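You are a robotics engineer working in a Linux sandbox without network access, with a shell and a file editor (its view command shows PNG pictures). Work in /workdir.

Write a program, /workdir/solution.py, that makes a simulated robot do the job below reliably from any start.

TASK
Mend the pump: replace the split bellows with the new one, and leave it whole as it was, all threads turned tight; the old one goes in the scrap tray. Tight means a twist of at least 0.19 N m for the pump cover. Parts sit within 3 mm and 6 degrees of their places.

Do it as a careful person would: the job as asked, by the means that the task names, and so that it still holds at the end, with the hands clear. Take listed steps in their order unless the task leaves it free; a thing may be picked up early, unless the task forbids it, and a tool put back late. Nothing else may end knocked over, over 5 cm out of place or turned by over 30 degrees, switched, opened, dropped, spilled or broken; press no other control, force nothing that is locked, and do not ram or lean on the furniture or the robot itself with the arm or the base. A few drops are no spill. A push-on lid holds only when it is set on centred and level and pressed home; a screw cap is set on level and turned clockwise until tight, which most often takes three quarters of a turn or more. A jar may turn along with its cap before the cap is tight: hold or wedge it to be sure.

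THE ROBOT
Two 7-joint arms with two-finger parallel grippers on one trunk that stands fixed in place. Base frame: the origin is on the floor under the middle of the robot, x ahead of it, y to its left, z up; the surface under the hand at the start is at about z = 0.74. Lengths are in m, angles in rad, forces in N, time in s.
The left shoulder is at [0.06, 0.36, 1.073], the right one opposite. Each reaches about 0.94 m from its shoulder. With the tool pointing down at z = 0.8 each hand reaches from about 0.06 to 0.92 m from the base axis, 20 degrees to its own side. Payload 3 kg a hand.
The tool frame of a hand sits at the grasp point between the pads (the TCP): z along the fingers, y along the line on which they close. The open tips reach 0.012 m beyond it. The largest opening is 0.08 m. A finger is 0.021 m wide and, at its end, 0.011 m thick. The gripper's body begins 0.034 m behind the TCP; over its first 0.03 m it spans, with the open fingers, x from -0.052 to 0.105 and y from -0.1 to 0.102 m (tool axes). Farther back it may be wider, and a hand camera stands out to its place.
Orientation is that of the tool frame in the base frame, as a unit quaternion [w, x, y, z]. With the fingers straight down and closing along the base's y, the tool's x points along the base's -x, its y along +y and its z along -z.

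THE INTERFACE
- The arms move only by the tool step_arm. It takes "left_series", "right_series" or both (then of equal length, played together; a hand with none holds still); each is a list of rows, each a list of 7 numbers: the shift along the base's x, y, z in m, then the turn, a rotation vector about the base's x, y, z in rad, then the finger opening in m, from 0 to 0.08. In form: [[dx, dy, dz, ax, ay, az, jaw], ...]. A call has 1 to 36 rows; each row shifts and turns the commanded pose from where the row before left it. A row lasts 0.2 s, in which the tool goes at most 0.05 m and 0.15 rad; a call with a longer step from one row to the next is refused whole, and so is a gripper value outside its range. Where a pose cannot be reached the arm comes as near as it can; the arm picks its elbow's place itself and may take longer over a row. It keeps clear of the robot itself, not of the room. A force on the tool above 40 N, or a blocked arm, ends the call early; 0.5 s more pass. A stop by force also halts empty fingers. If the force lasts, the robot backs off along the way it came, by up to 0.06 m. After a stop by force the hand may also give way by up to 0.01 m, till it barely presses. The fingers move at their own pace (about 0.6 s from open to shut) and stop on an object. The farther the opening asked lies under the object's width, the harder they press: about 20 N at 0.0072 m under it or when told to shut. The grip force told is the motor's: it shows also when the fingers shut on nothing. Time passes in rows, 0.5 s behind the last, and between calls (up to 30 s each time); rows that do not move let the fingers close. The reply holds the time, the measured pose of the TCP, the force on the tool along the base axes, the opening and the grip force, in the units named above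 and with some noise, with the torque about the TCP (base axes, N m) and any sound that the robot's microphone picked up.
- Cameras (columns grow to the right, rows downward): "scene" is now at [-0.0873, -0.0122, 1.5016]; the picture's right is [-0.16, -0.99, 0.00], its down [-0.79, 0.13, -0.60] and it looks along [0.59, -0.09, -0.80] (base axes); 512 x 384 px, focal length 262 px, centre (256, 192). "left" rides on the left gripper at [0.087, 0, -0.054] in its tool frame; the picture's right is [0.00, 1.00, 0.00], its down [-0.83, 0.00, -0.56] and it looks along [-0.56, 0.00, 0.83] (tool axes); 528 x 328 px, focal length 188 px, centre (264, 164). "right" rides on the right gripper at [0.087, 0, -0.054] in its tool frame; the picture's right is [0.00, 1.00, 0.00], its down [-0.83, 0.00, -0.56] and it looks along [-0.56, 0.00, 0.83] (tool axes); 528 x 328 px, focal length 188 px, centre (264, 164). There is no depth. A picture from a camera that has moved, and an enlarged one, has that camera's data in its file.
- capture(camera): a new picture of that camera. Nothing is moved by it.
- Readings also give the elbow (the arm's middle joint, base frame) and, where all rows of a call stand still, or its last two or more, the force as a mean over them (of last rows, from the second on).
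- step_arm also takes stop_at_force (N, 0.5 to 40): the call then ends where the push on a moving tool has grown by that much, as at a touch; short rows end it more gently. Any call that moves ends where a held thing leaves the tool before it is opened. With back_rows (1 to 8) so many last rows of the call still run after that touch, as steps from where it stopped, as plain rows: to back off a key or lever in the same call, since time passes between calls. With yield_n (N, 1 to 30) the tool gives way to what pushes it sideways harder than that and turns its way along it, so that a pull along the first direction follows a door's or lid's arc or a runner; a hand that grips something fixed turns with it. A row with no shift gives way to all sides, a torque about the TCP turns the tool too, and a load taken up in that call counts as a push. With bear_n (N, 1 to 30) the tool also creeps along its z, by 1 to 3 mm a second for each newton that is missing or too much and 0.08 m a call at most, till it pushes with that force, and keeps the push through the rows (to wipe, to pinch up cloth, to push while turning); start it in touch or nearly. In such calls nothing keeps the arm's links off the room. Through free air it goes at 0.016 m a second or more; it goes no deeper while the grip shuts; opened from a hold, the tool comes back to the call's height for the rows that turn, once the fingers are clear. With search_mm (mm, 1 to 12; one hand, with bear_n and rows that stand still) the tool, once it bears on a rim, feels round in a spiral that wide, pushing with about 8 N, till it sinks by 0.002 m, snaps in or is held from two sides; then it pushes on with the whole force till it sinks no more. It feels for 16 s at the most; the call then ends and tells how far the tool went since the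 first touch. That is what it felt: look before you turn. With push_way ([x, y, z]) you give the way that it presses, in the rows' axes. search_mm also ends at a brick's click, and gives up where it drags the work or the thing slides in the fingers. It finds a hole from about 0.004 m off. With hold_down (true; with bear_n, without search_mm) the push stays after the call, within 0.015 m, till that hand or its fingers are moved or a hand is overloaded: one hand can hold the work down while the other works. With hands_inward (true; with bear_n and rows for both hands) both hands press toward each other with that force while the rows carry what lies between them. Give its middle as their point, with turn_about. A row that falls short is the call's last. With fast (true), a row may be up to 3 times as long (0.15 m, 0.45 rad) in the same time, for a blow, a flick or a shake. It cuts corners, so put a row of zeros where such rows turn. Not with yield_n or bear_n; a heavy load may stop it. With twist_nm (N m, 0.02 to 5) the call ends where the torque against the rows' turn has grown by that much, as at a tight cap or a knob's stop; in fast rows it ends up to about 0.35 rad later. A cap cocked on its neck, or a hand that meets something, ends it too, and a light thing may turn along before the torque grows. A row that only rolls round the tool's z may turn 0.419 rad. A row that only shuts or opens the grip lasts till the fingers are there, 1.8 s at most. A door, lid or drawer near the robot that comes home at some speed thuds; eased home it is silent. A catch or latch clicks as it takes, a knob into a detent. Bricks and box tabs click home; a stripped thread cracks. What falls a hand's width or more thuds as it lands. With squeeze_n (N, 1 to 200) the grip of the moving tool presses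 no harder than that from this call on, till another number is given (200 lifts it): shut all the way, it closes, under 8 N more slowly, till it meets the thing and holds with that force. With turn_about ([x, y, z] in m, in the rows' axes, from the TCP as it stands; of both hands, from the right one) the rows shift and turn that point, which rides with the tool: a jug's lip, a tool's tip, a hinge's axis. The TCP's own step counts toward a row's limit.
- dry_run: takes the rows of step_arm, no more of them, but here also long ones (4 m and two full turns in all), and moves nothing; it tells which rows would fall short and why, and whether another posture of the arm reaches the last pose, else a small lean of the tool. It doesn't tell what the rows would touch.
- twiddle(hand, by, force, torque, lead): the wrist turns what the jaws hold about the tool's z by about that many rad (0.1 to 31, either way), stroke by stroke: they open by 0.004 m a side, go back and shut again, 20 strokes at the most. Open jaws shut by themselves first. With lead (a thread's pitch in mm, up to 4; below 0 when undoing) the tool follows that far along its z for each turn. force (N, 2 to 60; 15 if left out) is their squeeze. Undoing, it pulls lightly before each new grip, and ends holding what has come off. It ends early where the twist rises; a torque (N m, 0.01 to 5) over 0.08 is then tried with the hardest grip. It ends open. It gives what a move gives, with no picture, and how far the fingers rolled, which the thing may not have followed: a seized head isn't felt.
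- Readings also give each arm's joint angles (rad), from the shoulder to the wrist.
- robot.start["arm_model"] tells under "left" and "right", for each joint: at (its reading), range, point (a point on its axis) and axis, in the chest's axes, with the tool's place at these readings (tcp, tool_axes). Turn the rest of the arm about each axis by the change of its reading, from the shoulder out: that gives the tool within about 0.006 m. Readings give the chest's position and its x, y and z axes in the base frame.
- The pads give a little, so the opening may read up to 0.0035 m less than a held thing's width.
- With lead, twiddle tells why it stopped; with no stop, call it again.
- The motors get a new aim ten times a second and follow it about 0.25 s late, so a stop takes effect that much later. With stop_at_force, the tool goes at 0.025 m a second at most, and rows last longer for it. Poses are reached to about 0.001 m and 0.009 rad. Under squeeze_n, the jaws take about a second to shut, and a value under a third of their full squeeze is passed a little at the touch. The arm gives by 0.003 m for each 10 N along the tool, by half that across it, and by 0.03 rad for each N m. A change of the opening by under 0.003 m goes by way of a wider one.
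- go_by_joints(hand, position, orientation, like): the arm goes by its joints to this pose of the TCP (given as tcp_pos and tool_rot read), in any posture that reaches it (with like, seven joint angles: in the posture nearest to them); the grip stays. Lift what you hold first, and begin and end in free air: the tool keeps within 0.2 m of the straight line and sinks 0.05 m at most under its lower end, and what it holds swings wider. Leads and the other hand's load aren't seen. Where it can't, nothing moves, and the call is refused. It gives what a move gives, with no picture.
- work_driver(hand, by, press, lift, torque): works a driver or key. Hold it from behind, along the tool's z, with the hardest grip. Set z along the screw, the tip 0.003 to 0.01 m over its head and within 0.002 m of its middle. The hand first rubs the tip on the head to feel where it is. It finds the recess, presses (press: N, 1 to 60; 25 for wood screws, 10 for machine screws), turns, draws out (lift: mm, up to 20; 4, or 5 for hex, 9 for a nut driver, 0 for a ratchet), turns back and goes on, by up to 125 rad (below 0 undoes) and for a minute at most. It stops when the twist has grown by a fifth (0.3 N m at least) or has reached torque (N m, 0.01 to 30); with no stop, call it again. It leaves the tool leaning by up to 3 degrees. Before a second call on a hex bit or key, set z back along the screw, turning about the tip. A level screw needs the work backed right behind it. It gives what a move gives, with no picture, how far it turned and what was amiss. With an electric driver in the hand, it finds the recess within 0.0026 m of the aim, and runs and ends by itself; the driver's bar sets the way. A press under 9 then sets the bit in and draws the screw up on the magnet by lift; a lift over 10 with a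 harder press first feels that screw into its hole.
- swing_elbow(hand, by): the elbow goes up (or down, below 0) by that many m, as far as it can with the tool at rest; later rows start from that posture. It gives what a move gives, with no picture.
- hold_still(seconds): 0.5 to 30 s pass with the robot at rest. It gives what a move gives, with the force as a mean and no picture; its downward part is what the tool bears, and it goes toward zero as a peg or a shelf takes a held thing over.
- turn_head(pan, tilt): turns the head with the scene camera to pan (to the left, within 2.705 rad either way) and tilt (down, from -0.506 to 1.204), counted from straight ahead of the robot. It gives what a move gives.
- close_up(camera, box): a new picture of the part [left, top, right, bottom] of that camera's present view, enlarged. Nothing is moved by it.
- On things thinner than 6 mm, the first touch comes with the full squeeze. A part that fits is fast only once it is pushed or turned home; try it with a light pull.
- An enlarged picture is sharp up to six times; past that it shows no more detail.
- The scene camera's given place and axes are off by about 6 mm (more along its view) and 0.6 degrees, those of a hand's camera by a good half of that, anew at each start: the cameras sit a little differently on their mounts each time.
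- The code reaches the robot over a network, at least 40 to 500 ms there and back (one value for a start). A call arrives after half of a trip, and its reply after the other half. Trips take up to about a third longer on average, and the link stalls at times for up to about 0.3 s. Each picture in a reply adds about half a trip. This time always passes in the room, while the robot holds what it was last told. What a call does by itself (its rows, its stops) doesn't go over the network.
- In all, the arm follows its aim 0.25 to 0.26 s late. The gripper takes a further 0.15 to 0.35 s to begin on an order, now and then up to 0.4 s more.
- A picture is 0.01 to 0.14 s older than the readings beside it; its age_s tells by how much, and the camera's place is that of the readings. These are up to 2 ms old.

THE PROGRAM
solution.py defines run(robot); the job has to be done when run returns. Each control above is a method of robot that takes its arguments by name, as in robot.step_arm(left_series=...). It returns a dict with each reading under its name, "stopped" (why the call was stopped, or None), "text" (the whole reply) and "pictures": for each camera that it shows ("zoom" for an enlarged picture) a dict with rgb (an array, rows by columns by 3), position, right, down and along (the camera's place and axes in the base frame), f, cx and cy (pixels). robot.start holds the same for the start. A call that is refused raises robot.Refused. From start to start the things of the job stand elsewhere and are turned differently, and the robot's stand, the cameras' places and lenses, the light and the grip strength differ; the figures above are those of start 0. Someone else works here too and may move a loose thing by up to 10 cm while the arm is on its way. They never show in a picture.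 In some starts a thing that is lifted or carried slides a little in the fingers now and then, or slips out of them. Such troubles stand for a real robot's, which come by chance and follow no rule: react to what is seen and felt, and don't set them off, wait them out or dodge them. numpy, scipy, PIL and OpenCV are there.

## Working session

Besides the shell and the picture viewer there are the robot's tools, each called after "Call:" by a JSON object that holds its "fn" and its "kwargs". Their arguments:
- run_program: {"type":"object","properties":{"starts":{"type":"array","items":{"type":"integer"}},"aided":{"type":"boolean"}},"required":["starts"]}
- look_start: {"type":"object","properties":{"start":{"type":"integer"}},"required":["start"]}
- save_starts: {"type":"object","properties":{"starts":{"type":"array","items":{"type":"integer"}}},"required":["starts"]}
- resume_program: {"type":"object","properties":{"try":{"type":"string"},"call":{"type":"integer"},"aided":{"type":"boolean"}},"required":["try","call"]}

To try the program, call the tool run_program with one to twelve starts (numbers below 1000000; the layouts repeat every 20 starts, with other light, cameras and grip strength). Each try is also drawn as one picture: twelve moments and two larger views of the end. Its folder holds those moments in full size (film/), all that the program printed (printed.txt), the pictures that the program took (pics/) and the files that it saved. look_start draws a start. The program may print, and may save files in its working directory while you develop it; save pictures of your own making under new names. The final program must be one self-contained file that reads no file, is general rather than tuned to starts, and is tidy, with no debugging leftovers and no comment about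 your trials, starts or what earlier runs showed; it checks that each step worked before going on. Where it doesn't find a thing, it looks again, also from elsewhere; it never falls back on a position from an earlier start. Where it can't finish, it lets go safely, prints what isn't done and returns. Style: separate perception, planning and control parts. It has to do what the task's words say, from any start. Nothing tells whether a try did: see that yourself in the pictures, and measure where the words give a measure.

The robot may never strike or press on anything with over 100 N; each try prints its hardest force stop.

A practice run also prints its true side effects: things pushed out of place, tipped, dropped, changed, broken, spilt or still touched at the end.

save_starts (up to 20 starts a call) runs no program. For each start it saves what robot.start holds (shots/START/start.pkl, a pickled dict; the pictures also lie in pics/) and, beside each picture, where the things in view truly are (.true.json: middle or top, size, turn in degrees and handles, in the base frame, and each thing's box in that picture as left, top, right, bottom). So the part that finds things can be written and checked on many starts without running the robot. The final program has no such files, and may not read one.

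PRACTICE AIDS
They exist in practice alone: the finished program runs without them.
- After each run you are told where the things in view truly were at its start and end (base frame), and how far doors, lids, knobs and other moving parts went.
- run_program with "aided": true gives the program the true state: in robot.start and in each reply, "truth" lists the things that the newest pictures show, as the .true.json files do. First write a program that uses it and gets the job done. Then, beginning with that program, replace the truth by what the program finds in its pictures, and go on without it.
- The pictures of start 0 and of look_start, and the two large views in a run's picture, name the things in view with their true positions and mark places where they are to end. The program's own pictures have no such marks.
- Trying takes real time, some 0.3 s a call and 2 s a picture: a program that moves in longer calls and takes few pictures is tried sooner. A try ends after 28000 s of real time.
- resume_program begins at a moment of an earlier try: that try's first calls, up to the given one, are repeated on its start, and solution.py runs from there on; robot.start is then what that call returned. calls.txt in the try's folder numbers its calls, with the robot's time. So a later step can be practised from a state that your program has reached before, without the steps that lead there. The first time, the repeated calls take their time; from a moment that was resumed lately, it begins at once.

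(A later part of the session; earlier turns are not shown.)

View /workdir/m1.png

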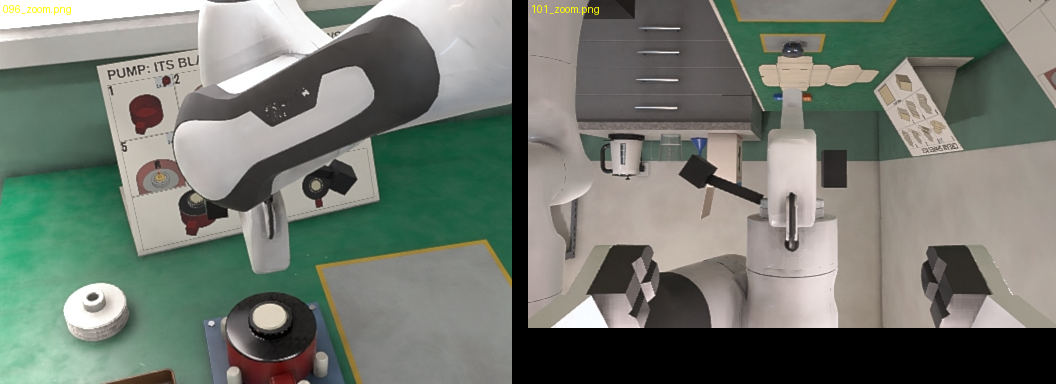

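```bash
cd /workdir && wc -l src/*.py dev/*.py dev/*.sh && cat src/a_geometry.py src/b_parts.py
```

```text
   207 src/a_geometry.py
    48 src/b_parts.py
   279 src/c_vision.py
   120 src/d_planning.py
   106 src/e_control.py
   453 src/f_job.py
     3 dev/E.py
   149 dev/a1.py
    42 dev/common.py
    29 dev/data.py
    12 dev/drift.py
    24 dev/e1.py
    17 dev/e2.py
    18 dev/e3.py
    21 dev/e4.py
    23 dev/e5.py
    18 dev/e6.py
    41 dev/e7.py
    27 dev/e8.py
    40 dev/e9.py
   137 dev/eng.py
  1279 dev/good_v1.py
    86 dev/lib.py
    14 dev/mont.py
    14 dev/odd.py
    18 dev/ortho.py
    15 dev/pics.py
     8 dev/shapes.py
     5 dev/sub.py
    11 dev/t1.py
    25 dev/t_cal.py
    16 dev/t_cal2.py
    25 dev/t_loc.py
    43 dev/t_ring.py
    33 dev/t_scene.py
    32 dev/t_spring.py
    23 dev/t_spring2.py
    39 dev/t_spring3.py
    32 dev/t_spring4.py
    24 dev/t_spring5.py
    66 dev/tail.py
    28 dev/x_pitch.py
     5 dev/build.sh
     2 dev/buildx.sh
  3657 total
"""Mends the pump: takes it apart, scraps the split bellows, builds it up on the new one and screws the cover tight.

The file has five parts: geometry and the things' models, perception, planning, control, and the job itself.
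Lengths are in m and angles in rad, in the base frame, unless something else is said.
"""
from collections import namedtuple

import cv2
import numpy as np
from scipy.optimize import least_squares
from scipy.spatial.transform import Rotation


class Trouble(Exception):
    """A step did not go as planned."""


# ======================================================================================================================
# Geometry and models
# ======================================================================================================================

MM = 0.001
X, Y, UP = np.eye(3)
DOWN = np.diag([-1.0, 1.0, -1.0])  # the tool frame with the fingers straight down, closing along y


def unit(vector):
    return vector / (np.linalg.norm(vector, axis=-1, keepdims=True) + 1e-12)


def rotation(vector):
    return Rotation.from_rotvec(vector).as_matrix()


def rotation_vector(matrix):
    return Rotation.from_matrix(matrix).as_rotvec()


def angle_between(a, b):
    return np.arctan2(np.linalg.norm(np.cross(a, b)), a @ b)


def turning(a, b):
    """The shortest rotation that takes direction a to direction b."""
    axis = np.cross(a, b)
    if np.linalg.norm(axis) < 1e-9:
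        axis = np.cross(a, X if abs(a[0]) < 0.9 else Y)
    return rotation(unit(axis) * angle_between(a, b))


def flat_distance(a, b):
    return np.linalg.norm((np.asarray(a) - b)[..., :2], axis=-1)


def at_height(point, z):
    return np.array([point[0], point[1], z])


def grid(*values):
    """All combinations of the given values, as rows."""
    return np.stack(np.meshgrid(*values, indexing='ij'), -1).reshape(-1, len(values))


def span(half, step):
    """Even steps from -half to half, none longer than step."""
    return np.linspace(-half, half, 2 * int(np.ceil(half / step - 1e-9)) + 1)


class Round:
    """A solid of revolution about z: its profile and its visible rings, as (radius, height) in mm."""
    CELL = 0.25 * MM
    gleam, spins = 0.0, [0.0]

    def __init__(self, profile, rings):
        self.profile, self.rings = np.array(profile) * MM, np.array(rings) * MM
        self.radius, self.height = self.profile.max(axis=0)
        cells = np.zeros((int(self.height / self.CELL) + 9, int(self.radius / self.CELL) + 9), np.uint8)
        cv2.fillPoly(cells, [np.round(self.profile / self.CELL + [0, 4]).astype(np.int32)], 1)
        self.solid = cv2.erode(cells, np.ones((3, 3), np.uint8)) > 0

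    def contains(self, points):
        row = np.round(points[..., 2] / self.CELL).astype(int) + 4
        column = np.round(np.hypot(points[..., 0], points[..., 1]) / self.CELL).astype(int)
        return self.solid[np.clip(row, 0, len(self.solid) - 1), np.minimum(column, self.solid.shape[1] - 1)]

    def edges(self, eye, spacing):
        """Points and tangents along the rings, and along the sides as the eye sees them."""
        points, tangents = [], []
        for r, z in self.rings:
            angle = np.linspace(0, 2 * np.pi, max(20, int(2 * np.pi * r / spacing)), endpoint=False)
            outward = np.column_stack([np.cos(angle), np.sin(angle), 0 * angle])
            points.append(r * outward + z * UP)
            tangents.append(np.cross(UP, outward))
        bearing, distance = np.arctan2(eye[1], eye[0]), np.hypot(eye[0], eye[1])
        for (r0, z0), (r1, z1) in zip(self.profile, self.profile[1:]):
            if z1 - z0 < 5 * MM or r0 != r1 or not 0 < r0 < distance:
                continue
            heights = np.linspace(z0 + MM, z1 - MM, max(2, int(0.6 * (z1 - z0) / spacing)))[:, None]
            for angle in bearing + np.arccos(r0 / distance) * np.array([-1, 1]):
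                points.append(r0 * (np.cos(angle) * X + np.sin(angle) * Y) + heights * UP)
                tangents.append(np.tile(UP, (len(heights), 1)))
        return np.vstack(points), np.vstack(tangents)


class Coil:
    """A right-handed coil of bright wire about z, in mm. From afar it shows by the gleam along its wire."""
    spins = np.arange(6) * np.pi / 3

    def __init__(self, radius, wire, turns, heights, afar):
        self.core, self.wire, self.turns, self.heights = radius * MM, wire * MM, turns, np.array(heights) * MM
        self.radius, self.height = self.core + self.wire, self.heights[-1] + self.wire
        self.gleam = 0.3 * self.wire if afar else 0.0

    def line(self, turns):
        angle = 2 * np.pi * turns
        return np.stack([self.core * np.cos(angle), self.core * np.sin(angle),
                         np.interp(turns, self.turns, self.heights)], -1)

    def contains(self, points):
        turns = np.arctan2(points[..., 1:2], points[..., 0:1]) / (2 * np.pi) % 1 + np.arange(self.turns[-1])
        up = np.abs(points[..., 2:] - np.interp(turns, self.turns, self.heights)).min(axis=-1)
        return np.hypot(np.hypot(points[..., 0], points[..., 1]) - self.core, up) < 0.9 * self.wire

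    def edges(self, eye, spacing):
        turns = np.arange(0, self.turns[-1] - 0.01, min(spacing / (2 * np.pi * self.core), 0.08))
        points = self.line(turns)
        tangents, sight = unit(self.line(turns + 0.01) - points), unit(eye - points)
        if self.gleam:
            return points + unit(sight + UP) * self.wire, tangents
        aside = unit(np.cross(tangents, sight)) * self.wire
        return np.vstack([points + aside, points - aside]), np.vstack([tangents, tangents])


class Oblong:
    """A rectangle with a border and round corners, in mm: a tray with its wall and floor, or a flat mat."""
    gleam = 0.0

    def __init__(self, length, width, border, corner, spins, height=0, floor=0):
        self.outer = np.array([length, width]) * MM / 2
        self.inner, self.corner, self.spins = self.outer - border * MM, corner * MM, spins
        self.radius, self.height, self.floor = np.linalg.norm(self.outer), height * MM, floor * MM

    def contains(self, points):
        flat, z = np.abs(points[..., :2]), points[..., 2]
        hollow = np.all(flat < self.inner + 0.3 * MM, axis=-1) & (z > self.floor)
        return np.all(flat < self.outer - 0.3 * MM, axis=-1) & (z > 0) & (z < self.height) & ~hollow

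    def edges(self, eye, spacing):
        points, tangents = [], []
        for half, heights in ((self.outer, {0, self.height}), (self.inner, {self.floor, self.height})):
            for z in heights:
                for along, size, across in ((X, half[0], Y * half[1]), (Y, half[1], X * half[0])):
                    steps = span(size - self.corner, 2 * spacing)[:, None] * along + z * UP
                    points += [steps + across, steps - across]
                    tangents.append(np.tile(along, (2 * len(steps), 1)))
        return np.vstack(points), np.vstack(tangents)


class Fingers:
    """The room that the two fingers fill, in the tool frame."""
    radius, height = 0.1, 0.0

    def __init__(self, opening):
        self.opening = opening

    def contains(self, points):
        x, y, z = np.abs(points[..., 0]), np.abs(points[..., 1]) - self.opening / 2, points[..., 2]
        return (x < 11 * MM) & (y > 0) & (y < 14 * MM - 0.3 * z) & (z < 12.5 * MM)


class Body:
    """A shape at a place: the middle of its foot, and its axes."""

    def __init__(self, shape, foot, frame=np.eye(3)):
        self.shape, self.foot, self.frame = shape, np.array(foot, float), frame
        self.axis = frame[:, 2]
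        self.middle, self.top = self.at(shape.height / 2), self.at(shape.height)
        self.tilt = angle_between(self.axis, UP)
        rim = shape.radius * np.sin(self.tilt)
        self.lowest, self.highest = min(self.foot[2], self.top[2]) - rim, max(self.foot[2], self.top[2]) + rim

    def at(self, height):
        return self.foot + self.axis * height

    def moved(self, shift, turn=(0, 0, 0)):
        """Shifted, and turned about its middle."""
        spin = rotation(turn)
        return Body(self.shape, self.middle + shift + spin @ (self.foot - self.middle), spin @ self.frame)

    def spun(self):
        """The turns about its own axis that look different."""
        return [self.moved(0, self.axis * angle) for angle in self.shape.spins]

    def carried(self, position, frame):
        """In the base frame, if it is given in a frame with this position and these axes."""
        return Body(self.shape, position + frame @ self.foot, frame @ self.frame)

    def relative(self, position, frame):
        return self.carried(-frame.T @ position, frame.T)

    def contains(self, points):
        local = (points - self.foot) @ self.frame
        inside = np.einsum('...i,...i', local, local) < self.shape.radius ** 2 + self.shape.height ** 2
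        inside[inside] = self.shape.contains(local[inside])
        return inside


class Part:
    """A part of the pump and how it is handled; lengths are given in mm.

    width: where the fingers take it. hold: the height of the TCP over its foot. opening: of the fingers before and
    after. squeeze: in N. seat: the height of its foot over the housing's, in place. entry: how far over its seat it
    meets the part that guides it. near: its shape as the hand sees it from close by.
    """

    def __init__(self, name, shape, width, hold, opening, squeeze, seat, entry, near=None):
        self.name, self.shape, self.near, self.squeeze = name, shape, near or shape, squeeze
        self.width, self.hold, self.opening, self.seat, self.entry = np.array([width, hold, opening, seat, entry]) * MM


CLOSED_PUMP = Round([(0, 0), (60, 0), (60, 61.2), (28.5, 63.5), (28.5, 77.5), (22, 77.5), (22, 78.5), (20, 80.5),
                     (0, 80.5)], [(59.7, 57.7), (59.9, 61.2), (22, 78.5), (20, 80.5)])
HOUSING = Round([(0, 0), (60, 0), (60, 58), (57, 58), (57, 5), (0, 5)], [(60, 58), (56.9, 58)])
BELLOWS = Round([(0, 0), (42, 0), (44, 2), (36, 6.5), (44, 11), (36, 15), (44, 19.5), (36, 24), (44, 28), (42, 30),
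                 (16, 30), (16, 44.7), (14.7, 46), (9.4, 46), (8, 44.7), (8, 34), (0, 34)],
                [(44, 2), (44, 11), (44, 19.5), (44, 28), (42, 30), (16, 30), (16, 44.7), (9.4, 46), (8, 44.7)])
FAR_COIL, NEAR_COIL = (Coil(5.9, 1.02, [0, 1, 5, 6], [1, 2.5, 17.5, 19], afar) for afar in (True, False))
TRAY = Oblong(140, 130, 3, 12, np.arange(18) * np.pi / 18, height=30, floor=4)
MAT = Oblong(315, 280, 7, 7, span(0.4, 0.1))

OLD_BELLOWS = Part('split bellows', BELLOWS, width=31, hold=45, opening=55, squeeze=15, seat=5, entry=12)
NEW_BELLOWS = Part('new bellows', BELLOWS, width=31, hold=45, opening=55, squeeze=15, seat=5, entry=12)
PLATE = Part('pressure plate', Round([(16.7, 0), (44, 0), (46, 3), (23, 3), (23, 14), (16.7, 14)],
                                     [(46, 3), (23, 3), (23, 14), (16.7, 14)]),
             width=45.5, hold=17, opening=65, squeeze=15, seat=35, entry=17)
VALVE = Part('vent valve', Round([(0, 0), (6, 0), (7.5, 1.5), (7.5, 8), (12, 8), (12, 11), (4, 11), (4, 28), (3, 29),
                                  (0, 29)], [(12, 8), (12, 11), (4, 11), (4, 28), (3, 29)]),
             width=7, hold=26, opening=32, squeeze=12, seat=43, entry=9)
SPRING = Part('valve spring', FAR_COIL, near=NEAR_COIL,
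              width=13.5, hold=16, opening=35, squeeze=10, seat=54, entry=19)
BUTTON = Part('pump button', Round([(0, 18), (8, 18), (8, 0), (26, 0), (26, 2.5), (22, 2.5), (22, 22.5), (20, 24.5),
                                    (0, 24.5)], [(26, 0), (26, 2.5), (22, 2.5), (22, 22.5), (20, 24.5)]),
              width=43.5, hold=18, opening=66, squeeze=15, seat=56, entry=19)
COVER = Part('pump cover', Round([(23, 9), (53, 8), (53, 0), (55.5, 0), (55.5, 7), (60, 7), (60, 10), (28.5, 13),
                                  (28.5, 25.5), (27.5, 26.5), (23, 26.5)],
                                 [(59.7, 6.6), (59.9, 10.1), (23.1, 26.5), (28.5, 25.5)]),
             width=57, hold=28, opening=80, squeeze=25, seat=56, entry=26)

INSIDE = (PLATE, VALVE, SPRING, BUTTON)  # between bellows and cover, from the bottom up
GUIDES = {PLATE: NEW_BELLOWS, VALVE: NEW_BELLOWS, SPRING: VALVE, BUTTON: SPRING}  # the others centre on the housing
PITCH, THREAD = 4 * MM, 5 * MM  # the cover's lead for each turn, and its way from loose to tight
STAND = 10 * MM  # the plate on which the pump stands between pegs
BENCH_HEIGHT = 0.74  # roughly; it is measured on the pump
```

```bash
cd /workdir && cat src/c_vision.py
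```

```text
# ======================================================================================================================
# Perception: the things' outlines are laid over the pictures and moved until they lie on the pictures' edges
# ======================================================================================================================

Fit = namedtuple('Fit', 'body support')
SEEN = 0.5  # the least share of an outline that has to lie on edges for the thing to count as seen
SIGHT = np.concatenate([np.arange(0.5, 6, 0.5), np.arange(6, 160, 1.5)])[:, None] * MM
CAMERA_PLACE = np.array([0.0866, 0.0, -0.0538])  # of a hand's camera in the tool frame
MOUNT_DOUBT = np.array([0.004] * 3 + [0.007] * 3)


class View:
    """One picture with its camera. The mount is the camera's error: a shift and a turn in its own axes."""

    def __init__(self, picture, offset, mount):
        self.rgb, self.f = picture['rgb'], picture['f']
        self.centre = np.array([picture['cx'], picture['cy']]) - 0.5
        self.size = np.array(self.rgb.shape[1::-1])
        axes = np.column_stack([picture['right'], picture['down'], picture['along']])
        self.told_place, self.told_axes = picture['position'] - offset, Rotation.from_matrix(axes).as_matrix()
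        self.fields = {}
        self.remount(mount)

    def remount(self, mount):
        self.mount = mount
        self.eye, self.axes = self.told_place + self.told_axes @ mount[:3], self.told_axes @ rotation(mount[3:])

    def project(self, points):
        local = (points - self.eye) @ self.axes
        return self.centre + self.f * local[..., :2] / np.maximum(local[..., 2:], MM)

    def pixel_size(self, point):
        return max((point - self.eye) @ self.axes[:, 2], 0.02) / self.f

    def frames(self, points):
        """Which points are within the picture."""
        pixels = self.project(points)
        return np.all((pixels >= 3) & (pixels <= self.size - 4), axis=-1)

    def shows(self, points, others):
        """Which points are within the picture and not behind one of the bodies."""
        seen = self.frames(points)
        sight = points[:, None] + unit(self.eye - points)[:, None] * SIGHT
        for body in others:
            aside = np.linalg.norm(np.cross(body.foot - self.eye, unit(points - self.eye)), axis=-1)
            near = seen & (aside < np.hypot(body.shape.radius, body.shape.height))
            seen[near] = ~body.contains(sight[near]).any(axis=1)
        return seen

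    def edges_at(self, pixels, body, blur):
        """At rows of pixels: the edge's direction with its angle doubled, its energy, and that with the grain added."""
        ridges = body.shape.gleam > 0
        blur = round(max(blur, body.shape.gleam / self.pixel_size(body.middle)) * 4) / 4
        if (ridges, blur) not in self.fields:
            image = cv2.GaussianBlur(np.sqrt(self.rgb.astype(np.float32) + 6), (0, 0), blur)
            cosine, sine, energy = (ridge_tensor if ridges else edge_tensor)(image, np.hypot(blur, 0.8))
            grain = 0.1 if ridges else np.clip(4 * np.percentile(energy[::4, ::4], 30), 0.01, 0.1)
            self.fields[ridges, blur] = np.dstack([cosine, sine, energy, energy + grain]).astype(np.float32)
        return cv2.remap(self.fields[ridges, blur], pixels.astype(np.float32), None, cv2.INTER_LINEAR)


def edge_tensor(image, width):
    gx, gy = (cv2.Scharr(image, cv2.CV_32F, *way, scale=width / 13) for way in ((1, 0), (0, 1)))
    return (gx * gx - gy * gy).mean(2), (2 * gx * gy).mean(2), (gx * gx + gy * gy).mean(2)


def ridge_tensor(image, width):
    xx, xy, yy = (cv2.Sobel(image.mean(2), cv2.CV_32F, *way, scale=-width ** 2 / 2) for way in ((2, 0), (1, 1), (0, 2)))
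    spread = np.hypot(xx - yy, 2 * xy) + 1e-6
    energy = np.maximum((xx + yy + spread) / 2, 0) ** 2
    return energy * (xx - yy) / spread, energy * 2 * xy / spread, energy


def outline(view, body, others, spacing=4):
    """Points on the body's edges that nothing hides, and their normals in the picture; none if too little shows."""
    step = max(spacing * view.pixel_size(body.middle), 0.5 * MM)
    points, tangents = body.shape.edges((view.eye - body.foot) @ body.frame, step)
    points, tangents = body.foot + points @ body.frame.T, tangents @ body.frame.T
    seen = view.shows(points, (body, *others))
    if seen.sum() < max(12, 0.15 * len(seen)) or view.frames(points).mean() < 0.6:
        seen[:] = False
    along = unit(view.project(points + 0.1 * MM * tangents) - view.project(points))
    return points[seen], along[seen][:, ::-1] * [1, -1]


def energy_across(edges, normals):
    """The edges' energy across the normals less their energy along them."""
    nx, ny = normals[..., 0], normals[..., 1]
    return edges[..., 0] * (nx * nx - ny * ny) + edges[..., 1] * 2 * nx * ny


def nearest_edges(view, body, points, normals, reach):
    """For each point: how many pixels along its normal the nearest clear edge lies, and the trust in that edge."""
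    steps = np.arange(-reach - 1, reach + 1.01, 0.5)
    edges = view.edges_at(view.project(points)[:, None] + steps[:, None] * normals[:, None], body, 1)
    across = energy_across(edges, normals[:, None])
    strength = np.sqrt(np.maximum(edges[..., 2] + across, 0) / 2)
    before, here, after = strength[:, :-2], strength[:, 1:-1], strength[:, 2:]
    trust = np.maximum(across / (edges[..., 3] + 1e-6), 0)[:, 1:-1] ** 2 * ((here >= before) & (here > after))
    best = np.argmax(trust * np.sqrt(here) * np.exp(-2 * (steps[1:-1] / reach) ** 2), axis=1)
    before, here, after, trust = (values[np.arange(len(best)), best] for values in (before, here, after, trust))
    peak = np.clip((after - before) / np.maximum(2 * here - before - after, 1e-9), -1, 1)
    return steps[best + 1] + 0.25 * peak, trust


def rated(view, body, others):
    """The body with its support: the share of its visible outline that lies on edges of the picture."""
    points, normals = outline(view, body, others)
    if not len(points):
        return Fit(body, 0.0)
    offset, trust = nearest_edges(view, body, points, normals, 2)
    return Fit(body, float(np.mean(trust * np.exp(-(offset / 1.8) ** 2))))


def refine(views, body, others, shifts, turns=(), reaches=(5, 4, 3, 2, 2), mount_too=False):
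    """Moves the body along the shifts and about the turns until its edges lie on those of the pictures."""
    moves = np.array([[*way * 5 * MM, 0, 0, 0] for way in shifts] + [[0, 0, 0, *way * 0.1] for way in turns])
    remounts = np.diag(MOUNT_DOUBT)[:6 * mount_too]
    small = 0.01
    for reach in reaches:
        mount, slopes, matches = views[0].mount, [], []
        for view in views:
            points, normals = outline(view, body, others)
            if not len(points):
                continue
            changed = [view.project(points + move[:3] + np.cross(move[3:], points - body.middle))
                       for move in moves * small]
            for change in remounts * small:
                view.remount(mount + change)
                changed.append(view.project(points))
                view.remount(mount)
            slopes.append(((np.array(changed) - view.project(points)) * normals).sum(axis=2).T / small)
            matches.append(nearest_edges(view, body, points, normals, reach))
        if not slopes:
            break
        slope, (offset, trust) = np.vstack(slopes), np.hstack(matches)
        prior = np.concatenate([np.zeros(len(moves)), -(mount / MOUNT_DOUBT)[:len(remounts)]])
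        step = np.zeros(len(prior))
        for _ in range(6):
            weighted = 0.1 * slope.T * trust / (1 + ((offset - slope @ step) / (0.3 * reach)) ** 2)
            step = np.linalg.solve(weighted @ slope + np.eye(len(step)), weighted @ offset + prior)
        body = body.moved(*np.split(step[:len(moves)] @ moves, 2))
        for view in views:
            view.remount(mount + step[len(moves):] @ remounts)
    return body


def scan(view, poses, half, others, ways=(X, Y), count=4, coarseness=2.0):
    """The likeliest few places of a body that lies within half a width of one of the poses, along two ways."""
    found = []
    for body in poses:
        points, normals = outline(view, body, others, 3 * coarseness)
        if not len(points):
            continue
        steps = span(half, coarseness * view.pixel_size(body.middle))
        shifts, scores = grid(steps, steps) @ np.array(ways), []
        for batch in np.array_split(shifts, len(shifts) // 1000 + 1):
            edges = view.edges_at(view.project(points + batch[:, None]), body, 0.75 * coarseness)
            scores.append((energy_across(edges, normals) / (edges[..., 3] + 1e-6)).mean(axis=1))
        scores = np.concatenate(scores).astype(np.float32)
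        peaks = np.flatnonzero(scores >= cv2.dilate(scores.reshape(len(steps), -1), np.ones((5, 5))).ravel())
        found += [(scores[i], body, shifts[i]) for i in peaks[np.argsort(-scores[peaks])[:count]]]
    return [body.moved(shift) for _, body, shift in sorted(found, key=lambda entry: -entry[0])[:count]]


def best_fit(view, guesses, others, shifts=(X, Y), turns=(UP,)):
    fits = [rated(view, refine([view], body, others, shifts, turns), others) for body in guesses]
    return max(fits, key=lambda fit: fit.support, default=Fit(None, 0.0))


def tiled(poses, half, tile):
    """Copies of the poses, spread so that scans of one tile each cover an area of this half width."""
    steps = span(half - tile, 2 * tile)
    return [body.moved(shift) for shift in grid(steps, steps, [0]) for body in poses]


def measure(view, poses, half, others):
    """The body near one of the poses: at that pose's height and tilt, unless it clearly fits better free."""
    fineness = 1.5 if isinstance(poses[0].shape, Coil) else 3.0
    resting = best_fit(view, scan(view, poses, half, others, count=5, coarseness=fineness), others)
    if resting.body is None:
        return resting
    free = rated(view, refine([view], resting.body, others, (X, Y, UP), (X, Y, UP), (8, 6, 4, 3, 2, 2)), others)
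    return free if free.support > resting.support + 0.06 else resting


def measure_held(view, expected, fingers):
    """The body between the fingers, which may have slid along the pads or swung in them."""
    x, y, z = fingers.frame.T
    guesses = [expected] + scan(view, [expected], 2 * MM, [fingers], (x, z), 2, 1.5)
    fit = best_fit(view, guesses, [fingers], (x, y, z), ())
    if fit.support < SEEN:
        guesses = scan(view, [expected], 15 * MM, [fingers], (x, z), 8, 2)
        guesses += scan(view, [expected.moved(0, y * a) for a in span(0.6, 0.15)], 15 * MM, [fingers], (x, z), 6, 3)
        fit = max(fit, best_fit(view, guesses, [fingers], (x, y, z), (y,)), key=lambda fit: fit.support)
    if fit.body is None:
        return fit
    swung = best_fit(view, [fit.body], [fingers], (x, y, z), (y,))
    return swung if swung.support > fit.support + 0.04 else fit


def looks_empty(view, body, others):
    """Whether the bench shows no strong edges where the body is to stand, as far as the others leave it in view."""
    cell, radius = 1 * MM, body.shape.radius + 8 * MM
    steps = span(radius + 10 * MM, cell)
    points = body.foot + grid(steps, steps, [0])
    seen = view.shows(points, others).reshape(len(steps), -1).astype(np.uint8)
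    seen = (cv2.erode(seen, np.ones((21, 21))) > 0) & (flat_distance(points, body.foot) < radius).reshape(seen.shape)
    energy = view.edges_at(view.project(points).reshape(*seen.shape, 2), Body(HOUSING, body.foot), 1.5)[..., 2]
    return np.sum(seen & (energy > 0.8)) * cell ** 2 < 15 * MM ** 2


def calibrate(views, body, others):
    """Fits the mount of one camera and the place of a body to pictures of it from several sides."""
    marks = []
    for view in views:
        guesses = scan(view, [body], 14 * MM, others, count=1, coarseness=2.5)
        marks.append(view.project((guesses or [body])[0].top))

    def misfit(unknowns):
        for view in views:
            view.remount(unknowns[:6])
        errors = [(view.project(body.top + unknowns[6:]) - mark) / 3 for view, mark in zip(views, marks)]
        return np.concatenate([*errors, unknowns[:6] / MOUNT_DOUBT, unknowns[6:] / 0.01])

    unknowns = least_squares(misfit, np.zeros(9), x_scale=0.003, loss='soft_l1').x
    misfit(unknowns)
    body = refine(views, body.moved(unknowns[6:]), others, (X, Y, UP), (), (10, 8, 6, 4, 3, 2, 2), mount_too=True)
    return Fit(body, min(rated(view, body, others).support for view in views))


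class Camera:
    """A camera, with what is known of its errors: an offset in the base frame, and its mount."""

    def __init__(self, robot, name):
        self.robot, self.name = robot, name
        self.offset, self.mount = np.zeros(3), np.zeros(6)
        self.whole = View(robot.start['pictures'][name], self.offset, self.mount)

    def capture(self):
        self.whole = View(self.robot.capture(camera=self.name)['pictures'][self.name], self.offset, self.mount)
        return self.whole

    def close_up(self, point, radius):
        """An enlarged picture of what lies within the radius of the point."""
        whole = self.whole
        half = np.minimum(max(radius / whole.pixel_size(point), 20), whole.size / 2)
        middle = np.clip(whole.project(point), half, whole.size - half)
        box = [int(round(edge)) for edge in (*(middle - half), *(middle + half))]
        return View(self.robot.close_up(camera=self.name, box=box)['pictures']['zoom'], self.offset, self.mount)


class HandCamera(Camera):
    """A camera that rides on an arm. The pose that comes with its picture is also the newest reading of the arm."""

    def __init__(self, robot, arm):
        super().__init__(robot, arm.side)
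        self.arm, self.calibrated = arm, False
        self.offset = self.whole.told_place - arm.position - arm.frame @ CAMERA_PLACE
        self.axes_on_tool = arm.frame.T @ self.whole.told_axes

    def close_up(self, point, radius):
        arm = self.arm
        self.whole.told_place = arm.position + arm.frame @ CAMERA_PLACE
        self.whole.told_axes = arm.frame @ self.axes_on_tool
        self.whole.remount(self.mount)
        view = super().close_up(point, radius)
        arm.frame = view.told_axes @ self.axes_on_tool.T
        arm.position = view.told_place - arm.frame @ CAMERA_PLACE
        return view

    def learn(self, views, body, others):
        """Learns its mount from pictures of the body; returns the body at its true place."""
        fit = calibrate(views, body, others)
        if fit.support >= SEEN:
            self.mount, self.calibrated = views[0].mount, True
        return fit.body
```

```bash
cd /workdir && cat src/d_planning.py src/e_control.py
```

```text
# ======================================================================================================================
# Planning
# ======================================================================================================================

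REACH = 0.77  # from the shoulder, with the fingers down
YAWS = (0.0, 0.5, -0.5, 1.0, -1.0, 1.57, -1.57, 2.1, -2.1, 2.6, -2.6, 3.0, -3.0)
ROOM = 6 * MM  # wanted between the hand and other things


class Bench:
    """What is known of the things on the bench."""

    def __init__(self, pump, mat, tray, new_bellows):
        self.housing, self.mat, self.tray = Body(HOUSING, pump.foot), mat, tray
        self.height = pump.foot[2] - STAND
        self.parts = {part: self.seat(part) for part in (OLD_BELLOWS, *INSIDE)}
        self.parts[COVER] = self.seat(COVER).moved(-THREAD * UP)
        self.parts[NEW_BELLOWS] = new_bellows
        self.left_end = max(tray.foot[1], new_bellows.foot[1])  # so far the bench is known to go
        self.taken = []  # places that turned out not to be free

    def seat(self, part):
        return Body(part.shape, self.housing.at(part.seat))

    def bodies(self, but=None):
        return [self.housing, self.tray] + [body for part, body in self.parts.items() if part is not but]

    def in_pump(self, point):
        return flat_distance(point, self.housing.foot) < HOUSING.radius

    def in_tray(self, body):
        local = body.relative(self.tray.foot, self.tray.frame)
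        return np.all(np.abs(local.middle[:2]) < TRAY.inner - 0.03) and local.lowest < TRAY.floor + 4 * MM

    def is_seated(self, part):
        body, seat = self.parts[part], self.seat(part)
        play = 1.2 * MM if part is NEW_BELLOWS else 2.6 * MM
        return (flat_distance(body.middle, seat.middle) < play and abs(body.middle[2] - seat.middle[2]) < 2 * MM
                and body.tilt < 0.06)

    def travel_height(self):
        """For the TCP of an empty hand."""
        return max(self.height + 0.125, max(body.highest for body in self.bodies()) + 0.03)

    def carry_height(self, part):
        """For the lowest point of a carried part."""
        return max(body.highest for body in self.bodies(but=part)) + 14 * MM

    def clearance(self, points, but):
        """The least distance from the points to the bench and to the things on it, each taken as a cylinder."""
        gaps = [points[:, 2] - self.height + ROOM - 1.5 * MM]
        pump = flat_distance(points, self.housing.foot)
        gaps.append(np.maximum(np.abs(pump - 0.0585) - 2 * MM, points[:, 2] - self.housing.highest))
        gaps.append(np.maximum(np.abs(pump - 0.085) - 0.025, points[:, 2] - self.height - 0.047))  # pegs and spout
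        local = np.abs((points - self.tray.foot) @ self.tray.frame)[:, :2]
        gaps.append(np.maximum(np.abs((local - TRAY.outer).max(axis=1)) - 3 * MM, points[:, 2] - self.tray.highest))
        inside = self.in_pump(but[1].middle)
        for part, body in self.parts.items():
            if part is not but[0] and not (inside and self.in_pump(body.middle)):
                radius = body.shape.radius + body.shape.height / 2 * np.sin(body.tilt)
                gaps.append(np.maximum(flat_distance(points, body.middle) - radius, points[:, 2] - body.highest))
        return np.min(gaps)

    def free_places(self, part, arms):
        """Places on the bench for the part that all these arms reach, best first: on the mat, far from other things."""
        steps = span(0.4, 0.01)
        points = at_height(self.housing.foot, self.height) + grid(steps, steps, [0])
        local = np.abs((points - self.mat.foot) @ self.mat.frame)[:, :2]
        radius = max(part.shape.radius, 0.03)
        inset = MAT.inner - local - radius - 0.015
        things = [body for body in self.bodies(but=part) + self.taken if not self.in_pump(body.middle)]
        gap = np.min([flat_distance(points, body.middle) - body.shape.radius for body in things], axis=0) - radius
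        from_pump = flat_distance(points, self.housing.foot)
        between = (points[:, 1] > self.mat.foot[1]) & (points[:, 1] < self.left_end)
        usable = (inset[:, 0] > 0) & ((inset[:, 1] > 0) | between) & (gap > 0.012) & (from_pump > radius + 0.13)
        for arm in arms:
            usable &= flat_distance(points, arm.shoulder) < REACH - 0.02
        wish = self.mat.foot + self.mat.frame @ [*PARKING[part], 0]
        cost = (flat_distance(points, wish) + (inset[:, 1] < 0) + 3 * np.maximum(0.03 - gap, 0)
                + 3 * np.maximum(0.18 - from_pump, 0))
        return points[usable][np.argsort(cost[usable])]


# Where each part is best laid, from the middle of the mat: the flat ones on the side away from the pump.
PARKING = {COVER: (0.07, -0.055), PLATE: (-0.07, -0.07), BUTTON: (0.085, 0.055), VALVE: (0.0, 0.035),
           SPRING: (-0.075, 0.035), OLD_BELLOWS: (0.0, 0.08), NEW_BELLOWS: (0.0, 0.08)}


def hand_points(opening):
    """Points on the fingers and on the near face of the gripper and its camera, in the tool frame."""
    sides = np.outer([-1, 1], opening / 2 + np.array([0, 0.012])).ravel()
    return np.vstack([grid([-0.009, 0, 0.009], sides, [0.012, 0.0, -0.017]),
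                      grid(span(0.052, 0.013), span(0.102, 0.017), [-0.034]),
                      grid([0.07, 0.09, 0.105], span(0.03, 0.015), [-0.034])])


def hand_poses(bench, part, body, grips, yaw_range):
    """Tool poses for the part at the body's place, best first; each grip is a pose of the part in the tool frame."""
    options = []
    for rank, grip in enumerate(grips):
        base = turning(DOWN @ grip.axis, body.axis) @ DOWN
        for yaw in YAWS:
            frame = rotation(body.axis * yaw) @ base
            position = body.foot - frame @ grip.foot
            heading = np.arctan2(-frame[0, 1], frame[1, 1])
            if yaw_range[0] < heading < yaw_range[1] and frame[2, 2] < -0.5:
                room = bench.clearance(position + hand_points(part.opening) @ frame.T, (part, body))
                options.append((100 * max(ROOM - room, 0) + 0.3 * rank + 0.1 * abs(heading), position, frame))
    return [option[1:] for option in sorted(options, key=lambda option: option[0])]


def grips_for(part):
    """Ways to hold the part: along its axis, or leaning about the line on which the fingers close."""
    grips = []
    for lean in (0.0, 0.35, -0.35):
        frame = rotation(Y * lean) @ DOWN
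        grips.append(Body(part.shape, -frame[:, 2] * (part.hold + 0.007 * abs(lean)), frame))
    return grips


# ======================================================================================================================
# Control
# ======================================================================================================================

class Arm:
    """One arm with its gripper: its readings, and the pose that it was last told to take."""

    def __init__(self, robot, side):
        self.robot, self.side = robot, side
        model = robot.start['arm_model'][side]
        self.shoulder, self.wrist_range = np.add(robot.start['chest position'], model['point'][0]), model['range'][6]
        self.rest = np.array([0.42, 0.49 * np.sign(self.shoulder[1]), 1.05])
        self.read(robot.start)
        self.aim, self.aim_frame, self.jaw = self.position, self.frame, 0.08

    def read(self, reply):
        self.position = np.array(reply[f'{self.side}_tcp_pos'])
        self.frame = Rotation.from_quat(np.roll(reply[f'{self.side}_tool_rot'], -1)).as_matrix()
        self.opening, self.wrist = reply[f'{self.side}_opening'], reply[f'{self.side}_joint angles'][6]

    def fingers(self):
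        return Body(Fingers(self.opening), self.position, self.frame)

    def reaches(self, *points):
        return all(flat_distance(point, self.shoulder) < REACH for point in points)

    def yaw_range(self):
        """The turns about the vertical, counted from DOWN, that the wrist allows hereabouts."""
        straight = self.wrist + np.arctan2(-self.frame[0, 1], self.frame[1, 1])
        return max(straight - self.wrist_range[1] + 0.2, -3.05), min(straight - self.wrist_range[0] - 0.2, 3.05)

    def rows(self, shift, turn, step, turn_step):
        count = max(1, int(np.ceil(max(np.linalg.norm(shift) / step, np.linalg.norm(turn) / turn_step))))
        return [[float(value) for value in (*shift / count, *turn / count, self.jaw)]] * count

    def play(self, shift=0 * UP, turn=0 * UP, step=0.04, turn_step=0.13, pause=0, **options):
        """Shifts and turns the tool in even rows; returns why it was stopped, if it was."""
        rows = self.rows(shift, turn, step, turn_step) + [[0.0] * 6 + [self.jaw]] * pause
        for first in range(0, len(rows), 36):
            reply = self.robot.step_arm(**{f'{self.side}_series': rows[first:first + 36]}, **options)
            self.read(reply)
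            if reply['stopped']:
                break
        if reply['stopped'] and "on the row's line" in reply['text']:
            self.aim = self.aim + unit(shift) * ((self.position - self.aim) @ unit(shift))
        elif reply['stopped'] or 'out of reach' in reply['text']:
            self.aim, self.aim_frame = self.position, self.frame
        else:
            self.aim, self.aim_frame = self.aim + shift, rotation(turn) @ self.aim_frame
        return reply['stopped']

    def move(self, position, frame=None, step=0.04):
        """A move through free air."""
        turn = 0 * UP if frame is None else rotation_vector(frame @ self.aim_frame.T)
        if np.linalg.norm(position - self.aim) < 0.2 * MM and np.linalg.norm(turn) < 0.002:
            return
        stopped = self.play(position - self.aim, turn, step, pause=1)
        if stopped:
            raise Trouble(f'the {self.side} arm was stopped: {stopped}')
        if np.linalg.norm(position - self.position) > 0.012:
            raise Trouble(f'the {self.side} arm does not reach {np.round(position, 3)}')

    def can_take(self, position, frame):
        rows = self.rows(position - self.aim, rotation_vector(frame @ self.aim_frame.T), 0.1, 0.5)
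        return 'fall short' not in self.robot.dry_run(**{f'{self.side}_series': rows})['text']

    def settle(self, position, tolerance=0.5 * MM):
        """Takes out what the last move has left between the measured position and this one."""
        for _ in range(5):
            error = position - self.position
            if np.abs(error * [1, 1, 0.5]).max() < tolerance:
                break
            self.move(self.aim + 0.7 * error)

    def rise(self, z, step=0.04):
        if self.aim[2] < z:
            self.move(at_height(self.aim, z), step=step)

    def travel(self, position, frame, height):
        """Goes to a pose by way of this height at least."""
        if flat_distance(position, self.aim) > 0.02:
            self.rise(min(height, position[2]) if position[2] >= height else height)
            self.move(at_height(position, max(position[2], height)), frame)
        self.move(position, frame)

    def feel(self, shift, force, step):
        """Shifts the tool until it touches something; returns whether it did."""
        stopped = self.play(shift, step=step, stop_at_force=force)
        if stopped and 'left the' in stopped:
            raise Trouble(stopped)
        return bool(stopped)

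    def roll(self, angle):
        stopped = self.play(turn=UP * angle, turn_step=0.4) if abs(angle) > 0.01 else None
        if stopped:
            raise Trouble(f'the {self.side} wrist was stopped: {stopped}')

    def close(self, force):
        self.jaw = 0.0
        self.play(squeeze_n=force)

    def open(self, width):
        self.jaw = width
        self.play()
```

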